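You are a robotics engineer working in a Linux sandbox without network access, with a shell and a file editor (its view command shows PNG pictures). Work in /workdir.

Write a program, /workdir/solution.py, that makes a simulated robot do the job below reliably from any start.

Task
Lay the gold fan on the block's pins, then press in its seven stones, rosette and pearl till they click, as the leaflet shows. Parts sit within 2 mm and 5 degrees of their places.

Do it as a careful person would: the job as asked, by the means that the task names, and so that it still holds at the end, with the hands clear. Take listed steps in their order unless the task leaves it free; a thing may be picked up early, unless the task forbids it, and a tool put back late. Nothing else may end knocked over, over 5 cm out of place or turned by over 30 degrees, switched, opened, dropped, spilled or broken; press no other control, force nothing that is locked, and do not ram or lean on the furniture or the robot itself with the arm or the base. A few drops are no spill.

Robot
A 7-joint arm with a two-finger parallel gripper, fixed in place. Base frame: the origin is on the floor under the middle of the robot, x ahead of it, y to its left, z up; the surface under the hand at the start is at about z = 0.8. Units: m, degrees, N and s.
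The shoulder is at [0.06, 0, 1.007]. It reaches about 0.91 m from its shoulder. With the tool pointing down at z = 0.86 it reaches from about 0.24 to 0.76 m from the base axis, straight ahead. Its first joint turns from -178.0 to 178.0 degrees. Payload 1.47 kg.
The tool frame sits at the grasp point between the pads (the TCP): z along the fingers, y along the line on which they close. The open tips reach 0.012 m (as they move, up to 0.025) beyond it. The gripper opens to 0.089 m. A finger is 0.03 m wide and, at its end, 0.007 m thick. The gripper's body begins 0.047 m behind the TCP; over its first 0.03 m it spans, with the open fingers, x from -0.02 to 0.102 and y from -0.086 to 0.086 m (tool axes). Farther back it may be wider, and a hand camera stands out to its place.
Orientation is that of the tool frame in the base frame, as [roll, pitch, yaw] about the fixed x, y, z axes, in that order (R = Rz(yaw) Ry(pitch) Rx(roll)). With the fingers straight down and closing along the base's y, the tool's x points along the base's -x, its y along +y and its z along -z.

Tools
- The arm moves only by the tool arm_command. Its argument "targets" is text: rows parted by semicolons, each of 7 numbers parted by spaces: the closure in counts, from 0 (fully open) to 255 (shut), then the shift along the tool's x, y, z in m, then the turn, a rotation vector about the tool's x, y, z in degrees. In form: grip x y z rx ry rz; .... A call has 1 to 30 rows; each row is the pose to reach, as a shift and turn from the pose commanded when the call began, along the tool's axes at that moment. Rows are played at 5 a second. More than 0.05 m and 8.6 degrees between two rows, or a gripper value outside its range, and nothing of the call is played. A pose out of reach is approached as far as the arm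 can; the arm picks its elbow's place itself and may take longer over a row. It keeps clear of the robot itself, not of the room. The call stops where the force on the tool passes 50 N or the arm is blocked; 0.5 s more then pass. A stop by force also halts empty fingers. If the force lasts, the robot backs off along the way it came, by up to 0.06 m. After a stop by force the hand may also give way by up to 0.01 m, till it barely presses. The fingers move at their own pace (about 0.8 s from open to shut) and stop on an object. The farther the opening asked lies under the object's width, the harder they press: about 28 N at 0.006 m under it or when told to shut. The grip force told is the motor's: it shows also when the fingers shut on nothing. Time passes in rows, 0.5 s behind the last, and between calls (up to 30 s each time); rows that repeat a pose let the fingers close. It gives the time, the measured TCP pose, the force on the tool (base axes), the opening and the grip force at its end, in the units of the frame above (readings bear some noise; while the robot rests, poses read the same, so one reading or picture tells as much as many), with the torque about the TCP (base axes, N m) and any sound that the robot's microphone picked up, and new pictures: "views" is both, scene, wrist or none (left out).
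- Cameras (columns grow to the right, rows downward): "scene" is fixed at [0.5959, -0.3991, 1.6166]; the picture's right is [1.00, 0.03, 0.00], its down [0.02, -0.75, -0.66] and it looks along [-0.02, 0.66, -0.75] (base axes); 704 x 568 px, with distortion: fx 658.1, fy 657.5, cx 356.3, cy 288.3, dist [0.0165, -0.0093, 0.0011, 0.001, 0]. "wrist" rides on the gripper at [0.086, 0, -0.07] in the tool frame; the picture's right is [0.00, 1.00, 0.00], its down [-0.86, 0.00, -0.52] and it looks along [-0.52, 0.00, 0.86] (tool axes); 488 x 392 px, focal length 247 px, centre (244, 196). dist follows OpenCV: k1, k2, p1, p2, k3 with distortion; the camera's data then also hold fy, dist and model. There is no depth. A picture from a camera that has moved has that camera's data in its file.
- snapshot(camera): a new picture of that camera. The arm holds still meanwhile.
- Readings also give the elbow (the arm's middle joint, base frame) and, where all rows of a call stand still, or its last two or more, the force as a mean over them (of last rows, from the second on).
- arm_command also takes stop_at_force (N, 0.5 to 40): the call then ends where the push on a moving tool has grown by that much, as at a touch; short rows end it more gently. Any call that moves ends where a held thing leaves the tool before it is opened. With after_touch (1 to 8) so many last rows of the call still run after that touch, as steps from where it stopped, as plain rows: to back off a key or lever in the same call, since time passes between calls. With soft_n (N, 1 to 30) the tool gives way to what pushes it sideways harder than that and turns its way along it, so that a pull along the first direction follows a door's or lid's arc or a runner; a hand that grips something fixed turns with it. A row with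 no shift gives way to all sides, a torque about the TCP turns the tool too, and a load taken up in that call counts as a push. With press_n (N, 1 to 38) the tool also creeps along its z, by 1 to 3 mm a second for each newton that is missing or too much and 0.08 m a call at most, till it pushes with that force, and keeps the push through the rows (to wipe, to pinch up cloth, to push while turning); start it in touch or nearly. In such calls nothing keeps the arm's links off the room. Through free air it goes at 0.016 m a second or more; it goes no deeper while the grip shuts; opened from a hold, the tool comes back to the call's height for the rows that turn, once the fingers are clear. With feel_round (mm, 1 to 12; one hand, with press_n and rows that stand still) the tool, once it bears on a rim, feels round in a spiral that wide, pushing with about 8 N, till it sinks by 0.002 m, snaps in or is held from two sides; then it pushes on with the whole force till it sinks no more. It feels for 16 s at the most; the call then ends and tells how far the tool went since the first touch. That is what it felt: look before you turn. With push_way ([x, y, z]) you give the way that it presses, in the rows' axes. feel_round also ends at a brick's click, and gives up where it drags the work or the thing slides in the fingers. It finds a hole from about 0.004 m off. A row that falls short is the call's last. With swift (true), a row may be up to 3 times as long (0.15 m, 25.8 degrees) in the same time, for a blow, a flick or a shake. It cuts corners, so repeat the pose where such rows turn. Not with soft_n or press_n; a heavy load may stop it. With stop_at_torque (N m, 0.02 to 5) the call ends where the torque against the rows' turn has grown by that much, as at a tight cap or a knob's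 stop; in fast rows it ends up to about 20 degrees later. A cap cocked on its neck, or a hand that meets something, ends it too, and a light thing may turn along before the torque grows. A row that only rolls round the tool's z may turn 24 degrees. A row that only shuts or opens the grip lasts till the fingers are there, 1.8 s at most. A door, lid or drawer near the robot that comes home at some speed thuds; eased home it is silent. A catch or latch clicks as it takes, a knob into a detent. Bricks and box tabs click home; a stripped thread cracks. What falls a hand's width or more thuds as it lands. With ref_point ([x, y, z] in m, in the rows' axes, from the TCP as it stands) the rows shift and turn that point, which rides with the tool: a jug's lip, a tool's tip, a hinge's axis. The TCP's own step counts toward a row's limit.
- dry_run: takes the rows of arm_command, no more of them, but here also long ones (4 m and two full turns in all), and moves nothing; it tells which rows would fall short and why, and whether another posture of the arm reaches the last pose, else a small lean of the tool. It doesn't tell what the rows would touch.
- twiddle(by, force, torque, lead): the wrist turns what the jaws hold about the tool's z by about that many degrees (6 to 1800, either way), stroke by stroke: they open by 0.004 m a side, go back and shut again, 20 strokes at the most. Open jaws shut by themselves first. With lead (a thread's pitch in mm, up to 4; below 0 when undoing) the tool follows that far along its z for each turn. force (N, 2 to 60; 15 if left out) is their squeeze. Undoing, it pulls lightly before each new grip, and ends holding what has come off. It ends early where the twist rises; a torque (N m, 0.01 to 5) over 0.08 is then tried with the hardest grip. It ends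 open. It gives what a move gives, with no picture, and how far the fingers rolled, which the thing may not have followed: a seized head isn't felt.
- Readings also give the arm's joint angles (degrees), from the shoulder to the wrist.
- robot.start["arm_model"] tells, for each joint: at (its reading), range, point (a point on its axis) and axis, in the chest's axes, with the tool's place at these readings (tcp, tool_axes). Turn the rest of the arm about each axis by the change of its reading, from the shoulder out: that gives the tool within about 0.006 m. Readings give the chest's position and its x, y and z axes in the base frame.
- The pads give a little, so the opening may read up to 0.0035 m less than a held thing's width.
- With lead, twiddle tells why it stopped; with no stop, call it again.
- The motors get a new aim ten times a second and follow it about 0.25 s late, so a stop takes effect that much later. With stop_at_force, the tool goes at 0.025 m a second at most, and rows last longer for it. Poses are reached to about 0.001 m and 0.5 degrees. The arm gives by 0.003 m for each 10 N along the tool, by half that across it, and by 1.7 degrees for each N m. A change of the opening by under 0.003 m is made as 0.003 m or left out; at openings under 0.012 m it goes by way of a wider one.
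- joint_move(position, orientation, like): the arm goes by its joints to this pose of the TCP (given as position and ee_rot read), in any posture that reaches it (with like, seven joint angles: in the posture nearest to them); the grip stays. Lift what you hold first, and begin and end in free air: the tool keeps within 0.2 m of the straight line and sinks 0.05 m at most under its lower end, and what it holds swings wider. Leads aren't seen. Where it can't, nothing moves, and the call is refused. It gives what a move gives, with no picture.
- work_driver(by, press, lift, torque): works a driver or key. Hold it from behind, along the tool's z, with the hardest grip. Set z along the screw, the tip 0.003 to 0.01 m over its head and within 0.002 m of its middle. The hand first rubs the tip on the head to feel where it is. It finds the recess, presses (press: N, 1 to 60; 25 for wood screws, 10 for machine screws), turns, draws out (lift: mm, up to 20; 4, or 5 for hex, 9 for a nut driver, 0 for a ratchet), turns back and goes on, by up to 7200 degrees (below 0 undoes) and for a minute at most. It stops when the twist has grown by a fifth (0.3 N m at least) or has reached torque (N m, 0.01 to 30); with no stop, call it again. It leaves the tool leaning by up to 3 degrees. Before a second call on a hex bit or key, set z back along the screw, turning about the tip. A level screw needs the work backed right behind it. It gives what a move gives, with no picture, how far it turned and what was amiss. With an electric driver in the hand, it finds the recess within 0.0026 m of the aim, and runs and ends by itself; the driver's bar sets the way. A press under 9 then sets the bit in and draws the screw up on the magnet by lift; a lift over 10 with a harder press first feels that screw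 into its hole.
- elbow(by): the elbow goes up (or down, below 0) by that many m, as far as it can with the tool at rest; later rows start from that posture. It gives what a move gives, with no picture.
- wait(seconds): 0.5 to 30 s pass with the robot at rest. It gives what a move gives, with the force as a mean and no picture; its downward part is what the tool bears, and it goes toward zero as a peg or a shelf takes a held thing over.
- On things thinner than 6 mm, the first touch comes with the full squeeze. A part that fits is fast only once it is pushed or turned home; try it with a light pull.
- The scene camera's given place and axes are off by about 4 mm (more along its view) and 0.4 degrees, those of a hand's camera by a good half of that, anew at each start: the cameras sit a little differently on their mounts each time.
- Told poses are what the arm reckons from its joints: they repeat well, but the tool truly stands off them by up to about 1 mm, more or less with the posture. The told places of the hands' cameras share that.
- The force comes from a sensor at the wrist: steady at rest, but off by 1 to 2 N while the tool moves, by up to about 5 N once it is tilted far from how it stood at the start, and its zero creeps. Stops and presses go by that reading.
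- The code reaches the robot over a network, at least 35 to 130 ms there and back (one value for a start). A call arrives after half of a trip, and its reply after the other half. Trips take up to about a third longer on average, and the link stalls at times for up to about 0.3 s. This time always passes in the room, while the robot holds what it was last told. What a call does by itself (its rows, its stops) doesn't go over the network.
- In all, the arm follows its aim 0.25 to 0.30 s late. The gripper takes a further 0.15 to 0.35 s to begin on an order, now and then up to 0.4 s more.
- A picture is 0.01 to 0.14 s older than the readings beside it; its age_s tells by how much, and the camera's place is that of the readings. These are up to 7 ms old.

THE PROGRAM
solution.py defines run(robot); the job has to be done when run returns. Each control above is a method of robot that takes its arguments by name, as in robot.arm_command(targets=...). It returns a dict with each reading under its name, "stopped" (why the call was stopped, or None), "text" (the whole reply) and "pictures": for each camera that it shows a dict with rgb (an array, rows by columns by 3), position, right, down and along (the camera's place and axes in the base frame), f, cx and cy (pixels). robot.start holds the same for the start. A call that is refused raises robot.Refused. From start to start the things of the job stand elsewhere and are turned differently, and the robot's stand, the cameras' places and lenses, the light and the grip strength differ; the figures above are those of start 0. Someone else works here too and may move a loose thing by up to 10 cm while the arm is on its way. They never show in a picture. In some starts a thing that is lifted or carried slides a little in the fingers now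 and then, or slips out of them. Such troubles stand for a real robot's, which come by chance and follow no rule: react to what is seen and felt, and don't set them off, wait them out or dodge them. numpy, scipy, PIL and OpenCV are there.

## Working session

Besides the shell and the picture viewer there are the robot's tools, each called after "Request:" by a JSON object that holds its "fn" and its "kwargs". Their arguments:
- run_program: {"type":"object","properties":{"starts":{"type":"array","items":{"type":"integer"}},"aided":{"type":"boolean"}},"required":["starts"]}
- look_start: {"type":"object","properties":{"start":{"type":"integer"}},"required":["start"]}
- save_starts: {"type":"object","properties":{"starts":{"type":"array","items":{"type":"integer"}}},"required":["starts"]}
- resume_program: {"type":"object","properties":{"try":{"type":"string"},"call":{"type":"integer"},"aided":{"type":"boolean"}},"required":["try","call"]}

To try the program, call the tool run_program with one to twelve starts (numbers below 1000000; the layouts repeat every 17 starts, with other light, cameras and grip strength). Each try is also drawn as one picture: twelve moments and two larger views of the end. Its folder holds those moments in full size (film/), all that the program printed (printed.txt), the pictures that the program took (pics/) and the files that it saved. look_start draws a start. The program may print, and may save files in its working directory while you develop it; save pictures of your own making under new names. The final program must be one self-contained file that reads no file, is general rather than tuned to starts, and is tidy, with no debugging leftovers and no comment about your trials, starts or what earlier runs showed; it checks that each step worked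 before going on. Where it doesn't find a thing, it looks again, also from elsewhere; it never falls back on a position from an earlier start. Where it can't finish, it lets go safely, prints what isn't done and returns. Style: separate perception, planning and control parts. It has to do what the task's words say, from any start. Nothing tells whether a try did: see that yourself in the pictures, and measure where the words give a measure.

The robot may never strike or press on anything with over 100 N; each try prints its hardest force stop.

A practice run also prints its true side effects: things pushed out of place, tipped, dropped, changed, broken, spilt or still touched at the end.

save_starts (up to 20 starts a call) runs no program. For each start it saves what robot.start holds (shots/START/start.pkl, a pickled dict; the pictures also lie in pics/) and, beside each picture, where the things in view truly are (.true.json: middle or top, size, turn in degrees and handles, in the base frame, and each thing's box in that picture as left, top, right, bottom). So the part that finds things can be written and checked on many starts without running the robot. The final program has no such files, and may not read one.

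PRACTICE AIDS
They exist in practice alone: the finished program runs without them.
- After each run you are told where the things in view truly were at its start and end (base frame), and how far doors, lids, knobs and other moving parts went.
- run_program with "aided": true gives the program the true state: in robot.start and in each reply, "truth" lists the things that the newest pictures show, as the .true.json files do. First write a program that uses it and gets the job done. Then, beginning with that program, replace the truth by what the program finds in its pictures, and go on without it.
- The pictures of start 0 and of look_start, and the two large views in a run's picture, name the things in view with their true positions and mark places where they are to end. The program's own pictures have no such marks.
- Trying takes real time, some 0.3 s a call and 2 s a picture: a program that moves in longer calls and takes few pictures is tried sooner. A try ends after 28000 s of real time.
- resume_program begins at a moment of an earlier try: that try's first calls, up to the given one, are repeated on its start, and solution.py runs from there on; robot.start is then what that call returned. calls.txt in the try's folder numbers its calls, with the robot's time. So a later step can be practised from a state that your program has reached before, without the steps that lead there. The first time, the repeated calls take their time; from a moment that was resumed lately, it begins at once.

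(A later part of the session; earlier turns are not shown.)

```bash
cd /workdir; cat src/3_planning.py
```

```text
# =============================================================================
# Planning
# =============================================================================

SHOULDER = np.array([0.06, 0.0, 1.007])
WIDEST_SWIVEL = 130   # of the camera from straight outwards; past it the elbow swings round
EASY_REACH, LONGEST_REACH = 0.628, 0.645   # from the shoulder to the middle of the wrist


def fingers_down(camera_heading, lean=0.0):
    """Tool axes; lean points the fingers that far towards the camera's side."""
    return turn(0, 0, camera_heading) @ np.diag([1.0, -1, -1]) @ turn(0, lean, 0)


def bearing(point):
    return heading(np.subtract(point, SHOULDER))


def swivel(tool):
    return wrap(tool.yaw - bearing(tool.position))


def stretch(tool):
    """The distance from the shoulder to the middle of the wrist."""
    flange = tool((0, 0, -0.247))
    outwards = (flange - SHOULDER) * (1, 1, 0)
    wrist = flange - 0.076 * unit(outwards - tool.axes[:, 2] * (outwards @ tool.axes[:, 2]))
    return np.linalg.norm(wrist - SHOULDER)


def within_reach(tool, longest=EASY_REACH):
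    """A hand that leans has to point outwards, so that the wrist stays on the robot's side."""
    lean = 180 - tool.tilt
    return abs(swivel(tool)) <= WIDEST_SWIVEL - 1.5 * lean and 0.2 < stretch(tool) < longest


def filled(corners, spacing):
    """A grid of points that fills a box."""
    axes = [np.linspace(low, high, int(np.ceil((high - low) / step / MM)) + 1)
            for low, high, step in zip(corners.min(axis=0), corners.max(axis=0), spacing)]
    return np.stack(np.meshgrid(*axes), -1).reshape(-1, 3)


@functools.lru_cache(maxsize=64)
def hand_points(opening):
    """Points of the hand in the tool's frame, and the margin that each is to keep."""
    section = [(0, 24), (0, 12), (0, 0), (3.5, 0), *np.linspace((7, 0), (17, 13), 7), (19, 25)]
    fingers = np.array([(x * MM, side * (opening / 2 + out * MM), tip_reach(opening) - back * MM)
                        for x in range(-15, 16, 3) for side in (-1, 1) for out, back in section])
    groups = ([(fingers, 1 * MM)]
              + [(filled(piece, (10, 10, 20)), 4 * MM) for piece in link_boxes(opening)]
              + [(filled(piece, (20, 20, 40)), 10 * MM) for piece in BODY_BOXES])
    return (np.vstack([points for points, _ in groups]),
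            np.concatenate([np.full(len(points), margin) for points, margin in groups]))


class Obstacles:
    """The bench's things as upright prisms, each a top height and a sideways distance."""

    def __init__(self, bench, without=None):
        self.bench, self.prisms = bench, []
        self._add_box(bench.block, BLOCK, 0)
        for pin in PINS:
            self._add_post(bench.block(pin), PIN_RADIUS, PIN_HEIGHT)
        if bench.mat:
            self._add_box(bench.mat, MAT, 0)
        if bench.fan:
            self._add_fan_plate(bench.fan.pose)
        for part in bench.loose + bench.seated:
            if part is not without and part.trust > 0.25:
                self._add_part(part)
        self.prisms.append((np.inf, lambda points: inset(bench.frame.local(points), HAND_AREA)))
        if bench.leaflet:
            self.prisms.append((TABLE_Z + LEAFLET[:, 2].max(), self._from_leaflet))

    def _add_box(self, pose, corners, top):
        self.prisms.append((pose.position[2] + top, lambda points: -inset(pose.local(points), corners)))

    def _add_post(self, foot, radius, height):
        self.prisms.append((foot[2] + height,
                            lambda points: np.linalg.norm(points[:, :2] - foot[:2], axis=1) - radius))

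    def _add_part(self, part):
        if part.kind is FAN or part.pose.tilt < 8:
            self._add_post(part.pose.position, part.kind.radius, part.kind.height)
        else:
            body = part.body() - part.grip_point
            self._add_post(part.grip_point, np.linalg.norm(body[:, :2], axis=1).max(), body[:, 2].max())

    def _add_fan_plate(self, pose):
        def from_plate(points):
            local = pose.local(points)
            over = 4 * (local[:, 2] - PLATE_TOP) if pose.tilt > 1 else -np.inf
            return np.maximum(beyond_plate(local), over)

        self.prisms.append((pose(FAN.body)[:, 2].max() + PLATE_TOP, from_plate))
        self.prisms.append((pose.position[2] + RIM_TOP, lambda points: beyond_sockets(pose.local(points)) - 3 * MM))

    def _from_leaflet(self, points):
        x, y, z = self.bench.leaflet.local(points).T
        half, _, top = LEAFLET.max(axis=0)
        slope = LEAFLET[1, 1] / top
        return np.maximum(np.abs(x) - half, (slope * z - y) / np.hypot(1, slope))

    def gap(self, points, margins):
        """The least sideways room that is left beyond the points' margins."""
        lowest = points[:, 2] - margins
        if lowest.min() < TABLE_Z:
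            return -1.0
        room = 1.0
        for top, distance in self.prisms:
            under = lowest < top
            if under.any():
                room = min(room, (distance(points[under]) - margins[under]).min())
        return room

    def hand_gap(self, tool, opening, extra=0.0):
        points, margins = hand_points(round(opening, 3))
        return self.gap(tool(points), margins + extra)


@dataclass
class Grasp:
    tool: Pose
    opening: float   # on the way in
    direct: bool     # it can take the part straight to its place


AMPLE_ROOM = 6 * MM
RELEASE_SPARE = 6 * MM
GRIP_DEPTH = 3 * MM     # of the fingertips beyond the grip point
CARRY_HEIGHT = 21 * MM  # just clears the loose parts


def holding_pose(part, camera_heading, offset, depth, lean):
    """The tool's pose that has the part's grip point offset along the pads' width."""
    axes = fingers_down(camera_heading, lean)
    return Pose(part.grip_point - axes @ (offset, 0, tip_reach(2 * part.kind.radius) - depth), axes)


@functools.lru_cache(maxsize=8)
def leaning_hand(opening):
    """The leans at which a part may be set down, the way up at each, and how low the hand reaches."""
    leans = np.arange(-32, 61)
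    ups = np.array([fingers_down(0, lean)[2] for lean in leans])
    points, margins = hand_points(opening)
    return leans, ups, (points @ ups.T - margins[:, None]).min(axis=0) - 0.3 * MM


def plan_stance(held):
    """How to set a held part down as near upright as the hand allows.

    Gives its tilt then, and the surface under it as a pose in the tool's frame.
    """
    leans, ups, hand_floor = leaning_hand(2 * held.kind.radius + RELEASE_SPARE)
    part_floor = (held.body() @ ups.T).min(axis=0)
    fall = np.maximum(part_floor - hand_floor, 0)
    tilts = np.degrees(np.arccos(np.clip(ups @ held.pose.axes[:, 2], -1, 1)))
    best = np.argmin(tilts + 5 * fall / MM + 0.02 * np.abs(leans))
    ground = held.grip_point + ups[best] * (part_floor[best] - fall[best] - held.grip_point @ ups[best])
    return tilts[best], Pose(ground, fingers_down(0, leans[best]).T)


def grasp_options(part, depths, leans):
    """(cost, tool pose, grip) of the ways to hold a part, the cheapest first; equal grips suit a place alike."""
    kind, tipped = part.kind, 15 < part.pose.tilt < 165
    if kind is FAN:   # pads that face the plate keep it from drooping
        turns = [(part.pose.yaw + angle, abs(wrap(angle, 180)) / 20 * MM) for angle in range(0, 360, 10)]
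    elif tipped:
        turns = [(heading(part.pose.axes[:, 2]) + angle, 0) for angle in range(0, 360, 180 if kind is ROSETTE else 90)]
    else:   # the rosette wants each pad on two petals
        turns = [(part.pose.yaw + angle, 0) for angle in range(0, 360, int(kind.period) or 6)]
    options = []
    for offset, depth, lean in itertools.product(MM * np.array([0, 5, -5, 8, -8, 10.5, -10.5]), depths, leans):
        grip_cost = offset ** 2 / (40 * MM) + max(GRIP_DEPTH - depth, 0) ** 2 / (1.5 * MM) + abs(lean) / 4 * MM
        for camera_heading, cost in turns:
            tool = holding_pose(part, camera_heading, offset, depth, lean)
            if part.pose.tilt > 15:
                cost += plan_stance(Part(kind, tool.inverse() @ part.pose))[0] / 2 * MM
            options.append((cost + grip_cost, tool, (camera_heading if kind is FAN else 0, offset, depth, lean)))
    return sorted(options, key=lambda option: option[0])


def posture_cost(tool):
    return abs(swivel(tool)) / 150 * MM + max(stretch(tool) - EASY_REACH, 0) / 3


def plan_seat(obstacles, kind, place, in_hand, leeway=0.0):
    """(merit, tool pose) of the roomiest way to bring a held part to a place, or (-1, None).

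    leeway is kept spare for a part that comes to sit differently in the fingers.
    """
    best = (-1.0, None)
    tools = [place @ Pose.flat((0, 0, 0), angle) @ in_hand.inverse()
             for angle in range(0, 360, int(kind.period) or 6)]
    for cost, tool in sorted(((posture_cost(tool), tool) for tool in tools), key=lambda pair: pair[0]):
        if AMPLE_ROOM - cost > best[0] and within_reach(tool.shifted(UP * 0.02), LONGEST_REACH - leeway):
            room = min(obstacles.hand_gap(tool, 2 * kind.radius + spare) for spare in (0, RELEASE_SPARE))
            merit = min(room, AMPLE_ROOM) - cost
            if room > leeway / 4 - 0.7 * MM and merit > best[0]:
                best = (merit, tool)
    return best


def best_grasp(obstacles, part, place, depths, leans, near):
    """The roomiest grasp of a part that also lets it be brought to the place, if there is one."""
    width = 2 * part.kind.radius
    best, best_merit, at_place = None, -0.5, {}
    for cost, tool, grip in grasp_options(part, depths, leans):
        if AMPLE_ROOM - cost <= best_merit:
            break
        cost += posture_cost(tool) + (1 * MM if near and abs(wrap(tool.yaw - near.yaw)) > 4 else 0)
        if AMPLE_ROOM - cost <= best_merit or not (within_reach(tool) and within_reach(tool.shifted(UP * 0.05))):
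            continue
        if obstacles.hand_gap(tool, width) < 0:
            continue
        gaps = [(obstacles.hand_gap(tool, width + spare), spare) for spare in (12 * MM, 8 * MM, 5 * MM)]
        room, spare = max((min(gap + MM, spare / 2) if gap > 0 else -1, spare) for gap, spare in gaps)
        if place and room - cost > best_merit:
            if grip not in at_place:
                at_place[grip] = plan_seat(obstacles, part.kind, place, tool.inverse() @ part.pose, 3 * MM)[0]
            room = min(room, at_place[grip] + 2 * MM)
        if room - cost > best_merit:
            best, best_merit = Grasp(tool, width + spare, bool(place)), room - cost
    return best


def plan_grasp(bench, part, place, near=None):
    """A grasp that suits the place or, failing that, one to move the part to a better spot.

    near is a tool pose to prefer.
    """
    obstacles, grasp = Obstacles(bench, without=part), None
    if bench.stands_level(part):
        upright = Pose(place.position + UP * 0.05, fingers_down(bearing(place.position)))
        leans = (0,) if stretch(upright) < LONGEST_REACH else (0, 4, 8, 12)
        grasp = best_grasp(obstacles, part, place, (GRIP_DEPTH,), leans, near)
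    leans = (0, 8, 14, 20, 26, 33) + ((-6, -12, -20) if part.pose.tilt > 15 else ())
    return grasp or best_grasp(obstacles, part, None, MM * np.array([3, 4.5, 2, 0.8]), leans, near)


def plan_put_down(bench, held, tool):
    """The tool's pose that sets the held part on the nearest level, open spot, or None."""
    obstacles, stance = Obstacles(bench), plan_stance(held)[1]
    sole = stance.local(held.body()) * (1.3, 1.3, 0)
    footprint = np.vstack([sole, lathe([(radius, 0) for radius in (0, 12, 22, 32, 42)], sides=16)]) + UP * MM
    spots = bench.frame(filled(SPARE_AREA, (10, 10, 1)))
    for spot in spots[np.argsort(np.linalg.norm((spots - tool(held.grip_point))[:, :2], axis=1))]:
        place = Pose.flat((*spot[:2], bench.level(spot)), tool.yaw)
        points, farther = place(footprint), place.position + UP * 0.1 + unit(spot - SHOULDER) * 0.01
        if (place.position[2] < bench.block.position[2] and inset(bench.frame.local(points), SPARE_AREA).min() > 0
                and within_reach(Pose(farther, fingers_down(bearing(spot))))
                and (held.kind is FAN or np.ptp(bench.level(place(sole * 1.5))) == 0)
                and obstacles.gap(points, np.zeros(len(points))) > 0):
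            goal = plan_seat(obstacles, held.kind, place, stance)[1]
            if goal:
                return goal
    return None


def between(start, goal, longest=0.04, widest=7.5):
    """Tool poses in even steps up to the goal; the camera never swings past the robot's side."""
    first, last = (bearing(tool.position) + swivel(tool) for tool in (start, goal))
    rest = turn(0, 0, -first) @ start.axes
    tip = Rotation.from_matrix(rest.T @ turn(0, 0, -last) @ goal.axes).as_rotvec(degrees=True)
    shift = goal.position - start.position
    count = int(np.ceil(max(np.linalg.norm(shift) / longest,
                            (abs(last - first) + np.linalg.norm(tip)) / widest, 1)))
    return [Pose(start.position + share * shift,
                 turn(0, 0, first + share * (last - first)) @ rest @ turn(*(share * tip)))
            for share in np.arange(1, count + 1) / count]


def plan_route(obstacles, start, goal, opening, load=None):
    """Waypoints of a clear way, which climbs over what stands in it; a repeated one is a pause.

    A load (points in the tool's frame) is carried low and slowly, so that it stays put if it slips out.
    """
    def clear(tool):
        return (obstacles.hand_gap(tool, opening, extra=4 * MM) > 0
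                and (load is None or obstacles.gap(tool(load), np.full(len(load), 5 * MM)) > 0))

    def lift_needed(tool):
        least = 0 if load is None else max(TABLE_Z + CARRY_HEIGHT - tool(load)[:, 2].min(), 0)
        lifts = least + MM * np.array([0, 3, 6, 9, 13, 18, 24, 32, 45, 60, 80, 110, 150, 210])
        return next((lift for lift in lifts if clear(tool.shifted(UP * lift))), 1.0)

    def in_lane(tool):
        spot = obstacles.bench.frame.local(tool.position)
        return Pose(obstacles.bench.frame((spot[0], -0.1, spot[2])), tool.axes)

    low, high = sorted((start.position[2], goal.position[2]))
    step = (12 if load is None else 4) * MM
    ends = [Pose((*tool.position[:2], max(tool.position[2], min(high, low + 0.04)) if load is None else low), tool.axes)
            for tool in (start, goal)]
    for corners in (ends, [ends[0], *map(in_lane, ends), ends[1]]):
        line = corners[:1] + [tool for a, b in zip(corners, corners[1:]) for tool in between(a, b, step, 2.5)]
        index = np.arange(len(line))
        ramp = 0.7 * step * np.maximum(np.abs(index[:, None] - index) - 3, 0)
        lifts = (np.array([lift_needed(tool) for tool in line]) - ramp).max(axis=1)
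        line = [tool.shifted(UP * lift) for tool, lift in zip(line, lifts)]
        if max(map(stretch, line)) < max(LONGEST_REACH, stretch(start)) + 2 * MM:
            return [line[0], *line[:-1:3], line[-1], line[-1], goal]
    return None


def viewpoint(point, height, camera_heading, ahead=0.0, lean=0.0):
    """The tool's pose that has the camera this high, and the point this far ahead of it."""
    axes = fingers_down(camera_heading, lean)
    camera = point + UP * height + turn(0, 0, camera_heading) @ (ahead, 0, 0)
    return Pose(camera - axes @ CAMERA_MOUNT.position, axes)


def plan_look(bench, point, heights, camera_heading, ahead, opening):
    """A clear pose for looking at a point, with the camera as near to that heading as can be."""
    obstacles = Obstacles(bench)
    for lean, height, off in itertools.product((0, 15), heights, (0, 30, -30, 60, -60, 90, -90, 135, -135, 180)):
        tool = viewpoint(point, height, camera_heading + off, ahead, lean)
        if within_reach(tool) and obstacles.hand_gap(tool, opening, extra=8 * MM) > 0:
            return tool
    return None


def along_bench(frame, spot, height, side=1):
    """A look along the bench from over a spot of the bench's frame."""
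    point = np.append(frame((*spot, 0))[:2], TABLE_Z)
    outwards = bearing(point)
    return viewpoint(point, height, outwards + np.clip(wrap(frame.yaw + 90 + 90 * side - outwards), -105, 105))


def survey_poses(frame):
    return [along_bench(frame, (x, -0.06), 0.3) for x in (-0.2, 0.0, 0.22)]


def search_poses(bench, around):
    """Looks for a missing part: round the point where it last was, then all over from both sides."""
    poses = [] if around is None else [
        plan_look(bench, around, (0.24, 0.3), bearing(around) + side, 0.05, FULL_OPENING / 2) for side in (90, -90)]
    poses += survey_poses(bench.frame)
    poses += [along_bench(bench.frame, spot, 0.22, side=-1)
              for spot in ((0.46, -0.1), (0.3, -0.1), (0.14, -0.1), (0.0, 0.05), (-0.05, -0.1))]
    obstacles = Obstacles(bench)
    return [tool for tool in poses
            if tool and within_reach(tool) and obstacles.hand_gap(tool, FULL_OPENING, extra=8 * MM) > 0]


def sweep_poses(start):
    """High looks all round the robot's front, the nearest first."""
    for outwards in sorted(range(-120, 121, 30), key=lambda angle: abs(angle - bearing(start))):
        yield Pose(SHOULDER + turn(0, 0, outwards) @ (0.4, 0, 0.14), fingers_down(outwards + 90))
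```

```bash
cd /workdir; cat src/4_arm.py src/5_job.py
```

```text
# =============================================================================
# Control
# =============================================================================

class Trouble(Exception):
    """A step did not work out."""


class Arm:
    """The robot's controls in terms of poses in the base frame."""

    def __init__(self, robot):
        self.robot, self.reading = robot, robot.start
        self.closure = 0
        self.mount_error = Pose()
        self.snaps = 0

    @property
    def pose(self):
        axes = Rotation.from_euler("xyz", self.reading["ee_rot"], degrees=True).as_matrix()
        return Pose(self.reading["position"], axes)

    @property
    def opening(self):
        return self.reading["grip_width"]

    def call(self, control, **arguments):
        try:
            return getattr(self.robot, control)(**arguments)
        except self.robot.Refused as refusal:
            raise Trouble(f"the robot refused: {refusal}") from refusal

    def play(self, poses, start=None, **options):
        """One call with a row for each pose; gives why it stopped, or None."""
        start, rows = (start or self.pose).inverse(), []
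        for pose in poses:
            step = start @ pose
            numbers = (*step.position, *Rotation.from_matrix(step.axes).as_rotvec(degrees=True))
            rows.append(" ".join([str(self.closure), *(f"{number:.5f}" for number in numbers)]))
        self.reading = self.call("arm_command", targets="; ".join(rows), **options)
        self.snaps += any(sound in str(self.reading.get("heard")) for sound in ("snap", "click"))
        return self.reading["stopped"]

    def follow(self, waypoints, longest=0.045):
        """Go through the waypoints in free air."""
        rows = [row for a, b in zip([self.pose, *waypoints], waypoints) for row in between(a, b, longest)]
        rows.append(rows[-1])
        for chunk in np.array_split(np.array(rows), -(-len(rows) // 23)):
            self.move(chunk)

    def move(self, poses, start=None):
        if self.play(poses, start):
            raise Trouble("the arm " + self.reading["stopped"].split(";")[0])

    def nudge(self, goal, start=None):
        """Go exactly to a pose close by; the arm ignores tiny steps, so it takes a detour."""
        detour = goal.shifted(MM * np.array([3, 3, 3]))
        self.move([*between(start or self.pose, detour, 0.02), detour, goal, goal, goal], start)

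    def feel(self, shift, force):
        """Move by the shift until something is touched; tells whether it was."""
        return bool(self.play(between(self.pose, self.pose.shifted(shift), 3 * MM), stop_at_force=force))

    def press(self, force):
        """Push straight down until the force is reached, then ease off.

        The arm bends outwards under load, so its aim goes inwards as well.
        """
        way = -UP - 0.28 * unit((self.pose.position - SHOULDER) * (1, 1, 0))
        self.play([self.pose.shifted(way * step * 1.6 * MM) for step in range(1, 31)], stop_at_force=force)

    def set_opening(self, opening):
        self.closure = int(np.clip(round(255 * (1 - opening / FULL_OPENING)), 0, 255))
        self.play([self.pose] * 2)

    def straighten_to(self, tool):
        """Go to a pose by the joints, with the elbow up in the arm's plane."""
        self.reading = self.call(
            "joint_move", position=tool.position.tolist(),
            orientation=Rotation.from_matrix(tool.axes).as_euler("xyz", degrees=True).tolist(),
            like=[bearing(tool.position), 20, 0, 100, 0, 70, -swivel(tool)])

    def look(self):
        picture = self.call("snapshot", camera="wrist")["pictures"]["wrist"]
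        return View(picture, self.opening, self.mount_error)


class Job:
    """The steps of the job, each checked before the next."""

    def __init__(self, robot):
        self.robot, self.arm = robot, Arm(robot)
        self.bench = None
        self.held = None        # a Part whose pose is in the tool's frame
        self.held_width = 0.0   # the opening when it was gripped
        self.last_seen = None   # where the part that is being worked on last was

    # --- Moving ---

    def go(self, goal):
        if goal is None:
            raise Trouble("there is no room for the hand")
        route = plan_route(Obstacles(self.bench), self.arm.pose, goal, self.arm.opening, self.held and self.held.body())
        if route is None:
            raise Trouble("there is no clear way")
        self.arm.follow(route, 0.02 if self.held else 0.045)
        if np.linalg.norm(self.arm.pose.position - goal.position) > 5 * MM:
            raise Trouble("the arm fell short")

    def rise(self, height):
        self.arm.follow([self.arm.pose.shifted(UP * height)], 0.02)

    def look_at(self, point, heights, camera_heading, ahead):
        self.go(plan_look(self.bench, point, heights, camera_heading, ahead, self.arm.opening))
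        return self.arm.look()

    # --- Getting to know the bench ---

    def find_block(self):
        """Roughly, from the first pictures or else from a sweep round the robot."""
        pictures, here = self.robot.start["pictures"], self.arm.pose.position
        views = [View(pictures["scene"]), View(pictures["wrist"], self.arm.opening)]
        self.arm.straighten_to(Pose((*here[:2], max(here[2], TABLE_Z + 0.3)), fingers_down(bearing(here) + 90)))
        for tool in [None, *sweep_poses(here)]:
            if tool:
                self.arm.follow([tool])
                views = [self.arm.look()]
            block = best_block(views)
            if block:
                return block
        raise Trouble("the block is nowhere to be seen")

    def survey(self):
        rough, views = self.find_block(), []
        for tool in survey_poses(facing_robot(rough)):
            self.arm.follow([tool])
            views.append(self.arm.look())
        self.bench = bench = Bench(fit_block(views, best_block(views) or rough, (10, 10, 0, 0, 0, 3)).pose)
        bench.leaflet = find_leaflet(views, bench.frame)
        any(bench.note_fan(view) for view in views)
        self.calibrate()
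        for view in views:
            view.camera = view.told @ self.arm.mount_error
        bench.leaflet, bench.mat = find_leaflet(views, bench.frame), find_mat(views, bench.frame)
        self.measure_block()
        for view in views:
            bench.note(view)
        dbg('leaflet', bench.leaflet and bench.frame.local(bench.leaflet.position) * 1000, 'mat', bench.mat and bench.frame.local(bench.mat.position) * 1000, [(p.kind.name[:3], round(p.trust, 1)) for p in bench.loose])

    def calibrate(self):
        """Find how the hand camera sits on its mount, by looking at the fan from three sides."""
        for _ in range(4):
            views, fits = [], []
            for side in (100, 0, -100):
                middle = self.seek(FAN).pose((0, 0.025, 0))
                view = self.look_at(middle, (0.17, 0.22), bearing(middle) + side, 0.06)
                if not self.bench.note_fan(view):
                    self.bench.loose.remove(self.bench.fan)
                    continue
                views.append(view)
                fits.append(fit_fan([view], self.bench.fan.pose, (5, 5, 3, 1, 1, 3)))
            if len(views) == 3:
                mount_error, pose, disagreement = calibrate_mount(views, fits)
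                dbg('mount', mount_error.position * 1000, disagreement * 1000, [round(f.support, 2) for f in fits], P(pose))
                if disagreement < 1 * MM and np.linalg.norm(mount_error.position) < 10 * MM:
                    self.arm.mount_error, self.bench.fan.pose = mount_error, pose
                    return
        raise Trouble("the looks at the fan disagree")

    def measure_block(self):
        bench = self.bench
        for side in (0, 180, 60, 120):
            view = self.look_at(bench.block(BLOCK.mean(axis=0) * (1, 1, 0)), (0.17, 0.22), bench.frame.yaw + side, 0.07)
            fit = fit_block([view], best_block([view]) or bench.block, (5, 5, 0, 0, 0, 2),
                            bench.fan.solids() if bench.fan else [])
            dbg('block', P(fit.pose), fit.support, fit.count)
            if fit.support > 0.55:
                bench.block, bench.frame = pins_to_front(view, fit.pose), facing_robot(fit.pose)
                return
        raise Trouble("the block's edges do not show")

    # --- Finding a part ---

    def seek(self, kind):
        """The likeliest loose part of a kind, after looking about if one is missing."""
        bench = self.bench
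        wanted = 1 if kind is FAN else [k for k, _ in SETTINGS[len(bench.seated) - 1:]].count(kind)
        for tool in search_poses(bench, self.last_seen):
            if sum(part.kind is kind for part in bench.loose) >= wanted:
                break
            self.go(tool)
            (bench.note_fan if kind is FAN else bench.note)(self.arm.look())
        part = bench.likeliest(kind, self.arm.pose.position)
        if not part:
            raise Trouble(f"no {kind.name} is to be seen")
        return part

    def approach(self, part, place):
        """Measure a part from two sides, stop over it and give the grasp."""
        kind, bench, arm = part.kind, self.bench, self.arm
        self.last_seen = part.pose.position
        grasp = plan_grasp(bench, part, place)
        camera_heading = grasp.tool.yaw if grasp else bearing(part.pose.position)
        arm.set_opening(grasp.opening if grasp else 2 * kind.radius)
        if kind is FAN:
            views = [self.look_at(part.pose((0, 0.025, 0)), (0.17, 0.22), camera_heading, 0.06)]
        else:
            views = [self.look_at(part.pose.position, (0.14, 0.18, 0.24), camera_heading, 0.015)]
        shows = part in ([bench.note_fan(views[0])] if kind is FAN else bench.note(views[0]))
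        for _ in range(4):
            fit = shows and measure(views, part, bench.level(part.grip_point))
            if not fit or min(fit.shares) < 0.3:
                bench.forget(part)
                raise Trouble(f"the {kind.name} is not where it was")
            dbg(kind.name, len(views), P(fit.pose), fit.support, fit.count, 'level', bench.level(fit.pose.position) * 1000)
            part.pose = fit.pose
            grasp = plan_grasp(bench, part, place, near=arm.pose)
            if not grasp:
                part.trust = 0.3
                raise Trouble(f"the {kind.name} cannot be gripped where it lies")
            if len(views) > 1 and Pose(axes=arm.pose.axes.T @ grasp.tool.axes).angle < 20:
                break
            self.go(grasp.tool.shifted(UP * 0.025))
            views[1:] = [arm.look()]
            bench.note(views[1])
            part.pose = fit.pose
        return grasp

    # --- Handling a part ---

    def grip(self, part, grasp):
        arm, kind = self.arm, part.kind
        dbg('grasp', P(grasp.tool), grasp.opening * 1000, grasp.direct, grasp.tool.local(part.grip_point) * 1000)
        if abs(arm.opening - grasp.opening) > 1.5 * MM:
            arm.set_opening(grasp.opening)
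        arm.nudge(grasp.tool.shifted(UP * 0.015))
        if arm.feel(-UP * 0.015, 5) and arm.pose.position[2] > grasp.tool.position[2] + 1.5 * MM:
            raise Trouble(f"the fingers met something over the {kind.name}")
        arm.set_opening(0)
        if abs(arm.opening - 2 * kind.radius) > 4 * MM:
            raise Trouble(f"the fingers closed to {arm.opening / MM:.0f} mm instead of on the {kind.name}")
        tool = arm.look().tool
        centred = part.pose.shifted(-tool.axes[:, 1] * tool.local(part.grip_point)[1])
        self.held, self.held_width = Part(kind, tool.inverse() @ centred), arm.opening
        self.bench.forget(part)
        self.rise(0.012)

    @property
    def slipped(self):
        return self.held and self.arm.opening < self.held.kind.radius

    def check_hold(self, view):
        """Bring the held part's pose up to date; it may have slid in the fingers."""
        if self.slipped:
            raise Trouble(f"the {self.held.kind.name} has slipped out")
        fit = measure_held(view, self.held, turned=abs(self.arm.opening - self.held_width) > 0.25 * MM)
        dbg('held', self.held.pose.position * 1000, '->', view.tool.local(fit.pose.position) * 1000, fit.pose.tilt, fit.support, fit.count)
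        if fit.support > 0.45:
            self.held.pose = view.tool.inverse() @ fit.pose

    def release(self):
        """Let the held part go, and give it with its pose in the base frame."""
        part, self.held = Part(self.held.kind, self.arm.pose @ self.held.pose, trust=2.0), None
        self.arm.set_opening(self.arm.opening + RELEASE_SPARE)
        return part

    def put_down(self):
        """Stand the held part on an open spot close by."""
        goal = plan_put_down(self.bench, self.held, self.arm.pose)
        dbg('spot', goal and P(goal), plan_stance(self.held)[0])
        self.go(goal and goal.shifted(UP * 0.008))
        self.arm.feel(-UP * 0.016, 3)
        part = self.release()
        part.pose = resting(part, self.bench.level(part.grip_point), direction=part.pose.yaw)
        self.bench.loose.append(part)
        self.rise(0.022)

    def fetch(self, kind, place):
        """End up holding a part of this kind in a way that suits the place."""
        for _ in range(4):
            part = self.seek(kind)
            grasp = self.approach(part, place)
            self.grip(part, grasp)
            if grasp.direct:
                return
            self.put_down()
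        raise Trouble(f"the {kind.name} could not be taken up well")

    def bring_over(self, place, height):
        """Hold the part over a place, and give the view from there."""
        for _ in range(2):
            planned = self.held.pose
            tool = plan_seat(Obstacles(self.bench), self.held.kind, place, planned)[1]
            self.go(tool and tool.shifted(UP * height))
            self.arm.nudge(tool.shifted(UP * height))
            view = self.arm.look()
            self.check_hold(view)
            if np.linalg.norm(self.held.pose.position - planned.position) < 3 * MM:
                break
        return view

    def lower(self, view, place, clear):
        """Line the held part up this far over the place and lower it; gives how high it stopped."""
        now = view.tool @ self.held.pose
        period = self.held.kind.period
        yaw = now.yaw + wrap(place.yaw - now.yaw, period) if period else now.yaw
        self.arm.nudge(Pose.flat(place.position + UP * clear, yaw) @ self.held.pose.inverse(), view.tool)
        self.arm.feel(-UP * (clear + 6 * MM), 6)
        if self.slipped:
            raise Trouble(f"the {self.held.kind.name} has slipped out")
        return self.arm.pose(self.held.pose.position)[2] - place.position[2]

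    def push_home(self, part):
        """Press on the top of a part with the shut fingers; tells whether it clicked."""
        arm, snaps = self.arm, self.arm.snaps
        self.rise(0.016)
        arm.set_opening(0)
        top, tip = part.pose(UP * (part.kind.height + SNAP_TRAVEL)), UP * tip_reach(0)
        tool = Pose(top + UP * 4 * MM - arm.pose.axes @ tip, arm.pose.axes)
        arm.nudge(tool)
        arm.feel(-UP * 0.01, 4)
        high = arm.pose(tip)[2] - top[2]
        for force in (24, 34):
            if arm.snaps == snaps and -3 * MM < high < 2 * MM:
                arm.press(force)
                dbg('push', force, high * 1000, (arm.pose.position[2] - tip_reach(0) - top[2]) * 1000, arm.snaps - snaps, arm.reading['wrist_force'])
        return arm.snaps > snaps

    # --- The leaflet's steps ---

    def lay_fan(self):
        bench = self.bench
        self.fetch(FAN, bench.block)
        view = self.bring_over(bench.block, PIN_HEIGHT + 6 * MM)
        high = self.lower(view, bench.block, PIN_HEIGHT + 3 * MM)
        dbg('fan high', high * 1000)
        if high > 2.5 * MM:
            raise Trouble("the fan does not go over the pins")
        bench.loose.append(self.release())
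        self.rise(0.05)
        fit = fit_fan([self.arm.look()], bench.block, (2, 2, 2, 2, 2, 2), look="bright")
        off = bench.block.inverse() @ fit.pose
        dbg('fan off', P(off), fit.support, fit.count)
        if fit.support < 0.4 or np.linalg.norm(off.position) > 3 * MM or off.tilt > 2.5 or abs(off.yaw) > 2.5:
            raise Trouble("the fan does not lie flat on the pins")
        bench.forget(bench.fan)
        bench.seated.append(Part(FAN, Pose.flat((*fit.pose.position[:2], bench.block.position[2]), fit.pose.yaw)))

    def set_part(self, kind, spot):
        arm, bench = self.arm, self.bench
        self.fetch(kind, bench.fan.pose @ Pose(spot))
        view = self.bring_over(bench.fan.pose @ Pose(spot), 0.016)
        covers = [s for part in bench.seated[1:] for s in part.solids()] + [view.tool(s) for s in self.held.solids()]
        fit = fit_fan([view], bench.fan.pose, (1, 1, 0.2, 0, 0, 0.4), covers, look="bright")
        dbg('fan', (fit.pose.position - bench.fan.pose.position) * 1000, fit.pose.yaw - bench.fan.pose.yaw, fit.support, fit.count)
        place = (fit.pose if fit.support > 0.5 and fit.count > 60 else bench.fan.pose) @ Pose(spot)
        place.position[2] = bench.block.position[2] + spot[2]
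        snaps = arm.snaps
        high = self.lower(view, place, 9 * MM if kind is ROSETTE else 6.5 * MM) - SNAP_TRAVEL
        dbg('high', high * 1000, arm.reading['wrist_force'])
        if kind is not ROSETTE and arm.snaps == snaps and high < 4 * MM:
            arm.press(20)
            dbg('pressed', (arm.pose(self.held.pose.position) - place.position) * 1000, arm.snaps - snaps, arm.reading['wrist_force'], arm.reading['stopped'][:30] if arm.reading['stopped'] else None)
        if arm.snaps == snaps and high > 2.5 * MM:
            raise Trouble(f"the {kind.name} does not go into its place")
        part = self.release()
        part.pose = place
        if arm.snaps == snaps and not self.push_home(part):
            bench.loose.append(part)
            raise Trouble(f"the {kind.name} did not click")
        bench.seated.append(part)
        self.rise(0.02)

    def recover(self):
        """Get the hand empty and clear after a step went wrong."""
        if self.slipped:
            self.last_seen, self.held = self.arm.pose(self.held.pose.position), None
            self.last_seen[2] = TABLE_Z
        if self.held:
            self.rise(0.012)
            self.put_down()
        else:
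            self.arm.set_opening(self.arm.opening + RELEASE_SPARE)
            self.rise(0.03)

    def attempt(self, step, *arguments):
        for _ in range(10):
            try:
                return step(*arguments)
            except Trouble as trouble:
                print(f"Trying again: {trouble}.")
                dbg('trouble')
                self.recover()
        raise Trouble("too many tries")

    def finish(self):
        self.rise(0.1)


def run(robot):
    job = Job(robot)
    try:
        job.attempt(job.survey)
        job.attempt(job.lay_fan)
        for kind, spot in SETTINGS:
            job.attempt(job.set_part, kind, spot)
        print("Done: the fan is on its pins and all nine parts have clicked in.")
    except Trouble as trouble:
        print(f"Not finished: {trouble}.")
    job.finish()
```

```bash
cd /workdir; ls dev; cat dev/build.py dev/harness.py dev/load.py dev/drops.py dev/capture.py
```

```text
base.py
blk0.pkl
build.py
cal.py
cal0.pkl
capture.py
drops.py
fan.pkl
fanfit.py
geo.py
harness.py
job1.py
job2.py
job3.py
job4.py
job5.py
job6.py
job7.py
load.py
mont.py
replay.py
src_v1
t.py
t2.py
"""build.py [final] | [job=file] [resume=run_folder:call]"""
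import sys,glob
a=dict(x.split('=') if '=' in x else (x,1) for x in sys.argv[1:])
fs=sorted(glob.glob('/workdir/src/[1-9]_*.py'))
s=''.join(open(f).read() for f in fs)
if 'job' in a: s+=open(a['job']).read()
if 'final' in a:
    import re
    s=''.join(l for l in s.splitlines(True) if not re.match(r'\s*dbg\(',l))
    assert 'dbg' not in s
else:
    r=a.get('resume'); r=('/workdir/runs/%s/log.pkl'%r.split(':')[0],int(r.split(':')[1])) if r else None
    s+='\n_RESUME=%r\n'%(r,)+open('/workdir/dev/harness.py').read()
open('/workdir/solution.py','w').write(s); compile(s,'solution.py','exec'); print(len(s.splitlines()),'lines')


# ---- development harness (not part of the final program) ----
import pickle as _pk, time as _time, traceback as _tb
class _Rec:
    def __init__(s, robot, old=None, upto=0):
        s._r = robot; s.log = []; s.old = old; s.upto = upto
        s.start = _unpack(old[0]['reply']) if old else robot.start
        s.Refused = robot.Refused if robot is not None else KeyError
        s.log.append(dict(name='start', kw={}, reply=_pack(s.start)))
    def __getattr__(s, name):
        def call(**kw):
            n = len(s.log)
            if s.old and n <= s.upto:
                if n >= len(s.old): raise SystemExit('log ended')
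                e = s.old[n]
                if e['name'] != name: raise SystemExit('replay diverged at %d: %s vs %s' % (n, name, e['name']))
                s.log.append(e)
                if e.get('refused'): raise s.Refused(e['refused'])
                return _unpack(e['reply'])
            try: r = getattr(s._r, name)(**kw)
            except s.Refused as x:
                s.log.append(dict(name=name, kw=kw, refused=str(x), reply={})); raise
            s.log.append(dict(name=name, kw=kw, reply=_pack(r)))
            return r
        return call
def _pack(r):
    r = dict(r)
    r['pictures'] = {k: dict(p, rgb=cv2.imencode('.png', np.asarray(p['rgb']))[1]) for k, p in (r.get('pictures') or {}).items()}
    return r
def _unpack(r):
    r = dict(r)
    r['pictures'] = {k: dict(p, rgb=cv2.imdecode(p['rgb'], 1)) for k, p in r['pictures'].items()}
    return r
def P(p): return np.r_[p.position*1000, p.yaw, p.tilt]
def Q(p): return np.r_[p.position*1000, Rotation.from_matrix(p.axes).as_euler('xyz',degrees=True)]
_run = run
_REC = None; _DBG = []; _LOUD = False
def dbg(*a):
    _DBG.append(' '.join(map(str,('[%d]' % (len(_REC.log) - 1 if _REC else -1), *[np.round(x, 2) if isinstance(x, (float, np.ndarray, np.floating)) else x for x in a]))))
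    if _LOUD: print(_DBG[-1])
def run(robot):
    global _REC, _LOUD
    _LOUD = robot is None
    np.set_printoptions(suppress=True, linewidth=200, precision=2)
    old = _pk.load(open(_RESUME[0], 'rb')) if _RESUME else None
    _REC = _Rec(robot, old, _RESUME[1] if _RESUME else 0)
    try: _run(_REC)
    except Exception: _tb.print_exc(file=__import__('sys').stdout)
    finally:
        if robot is not None: _pk.dump(_REC.log, open('log.pkl', 'wb')); open('dbg.txt','w').write('\n'.join(_DBG)+'\n')
import glob,pickle,json,sys,numpy as np,cv2
sys.path.insert(0,'/workdir/dev')
from mont import mont
np.set_printoptions(suppress=True,linewidth=200,precision=2)
exec(''.join(open(f).read() for f in sorted(glob.glob('/workdir/src/[1-9]_*.py'))))
_RESUME=None
exec(open('/workdir/dev/harness.py').read())
def getlog(name):
    import os
    f=glob.glob('/workdir/runs/%03d_*'%name)[0] if isinstance(name,int) else '/workdir/runs/'+name
    return pickle.load(open(f+'/log.pkl','rb'))
def getviews(log,mount=Pose()):
    out={};op=.089
    for n,e in enumerate(log):
        r=e['reply']; op=r.get('grip_width',op)
        if 'wrist' in r.get('pictures',{}):
            p=_unpack(r)['pictures']['wrist']; v=View(p,op,mount); v.bgr=np.ascontiguousarray(p['rgb'][...,::-1]); out[n]=v
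    return out
def P(p): return np.r_[p.position*1000, p.yaw, p.tilt]
def crop(v,pt,half=40,scale=4,over=()):
    c=v.project(np.array(pt)); M=np.array([[scale,0,half*scale-c[0]*scale+ (scale-1)/2],[0,scale,half*scale-c[1]*scale+(scale-1)/2]])
    im=cv2.warpAffine(v.bgr,M,(2*half*scale,2*half*scale),flags=cv2.INTER_CUBIC)
    for px,col in over:
        for q in px:
            x,y=(q-c)*scale+half*scale-.5
            if 0<=x<im.shape[1]-1 and 0<=y<im.shape[0]-1: im[int(round(y)),int(round(x))]=col
    return im
exec(open('/workdir/dev/load.py').read())
import os
KIND={k.name:k for k in SMALL_KINDS}
def getdrops(pattern):
    out=[]
    for run in sorted(glob.glob('/workdir/runs/'+pattern)):
        D,mp,ma,fp,fa=pickle.load(open(run+'/drops.pkl','rb'))
        log=getlog(os.path.basename(run)); mount=Pose(mp,ma)
        def view(n):
            op=[e['reply']['grip_width'] for e in log[:n+1] if 'grip_width' in e['reply']][-1]
            p=_unpack(log[n]['reply'])['pictures']['wrist']; v=View(p,op,mount); v.bgr=np.ascontiguousarray(p['rgb'][...,::-1]); return v
        for name,t,ns in D:
            tr=log[ns[-1]]['reply']['truth']; tr=tr if isinstance(tr,list) else tr['things']
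            tr=[x for x in tr if x['name']==name]
            if tr: t=min(tr,key=lambda x:np.linalg.norm(np.array(x['centre'])-t['centre']))
            out.append(dict(run=run[-11:],kind=KIND[name],t=t,views=[view(n) for n in ns],fan=Pose(fp,fa)))
    return out
"""replays each run through its own solution.py and keeps what measure / measure_held saw"""
import sys,glob,pickle,io,contextlib,numpy as np
out=[]
for run in sorted(glob.glob('/workdir/runs/'+sys.argv[1])):
    src=open(run+'/solution.py').read().replace('_RESUME=None','_RESUME=(%r,10**9)'%(run+'/log.pkl'))
    g={'__name__':'x'}; exec(compile(src,'s','exec'),g)
    init=g['View'].__init__
    def ini(s,p,*a,init=init): init(s,p,*a); s.pic=p
    g['View'].__init__=ini
    def raw(v): return (v.pic,v.opening,v.camera.position,v.camera.axes)
    m=g['measure']; mh=g['measure_held']
    def meas(views,part,*a,m=m):
        f=m(views,part,*a)
        if len(views)==2: out.append(dict(run=run[-11:],what='loose',kind=part.kind.name,views=[raw(v) for v in views],guess=part.pose.position.copy(),res=f.pose.position.copy(),axes=f.pose.axes,support=f.support))
        return f
    def meash(view,held,*a,mh=mh,**k):
        f=mh(view,held,*a,**k); out.append(dict(run=run[-11:],what='held',kind=held.kind.name,views=[raw(view)],guess=held.pose.position.copy(),axes=held.pose.axes,res=view.tool.local(f.pose.position),support=f.support)); return f
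    g['measure']=meas; g['measure_held']=meash
    with contextlib.redirect_stdout(io.StringIO()):
        try: g['run'](None)
        except SystemExit as e: print(e)
pickle.dump(out,open(sys.argv[2],'wb')); print(len(out))
```

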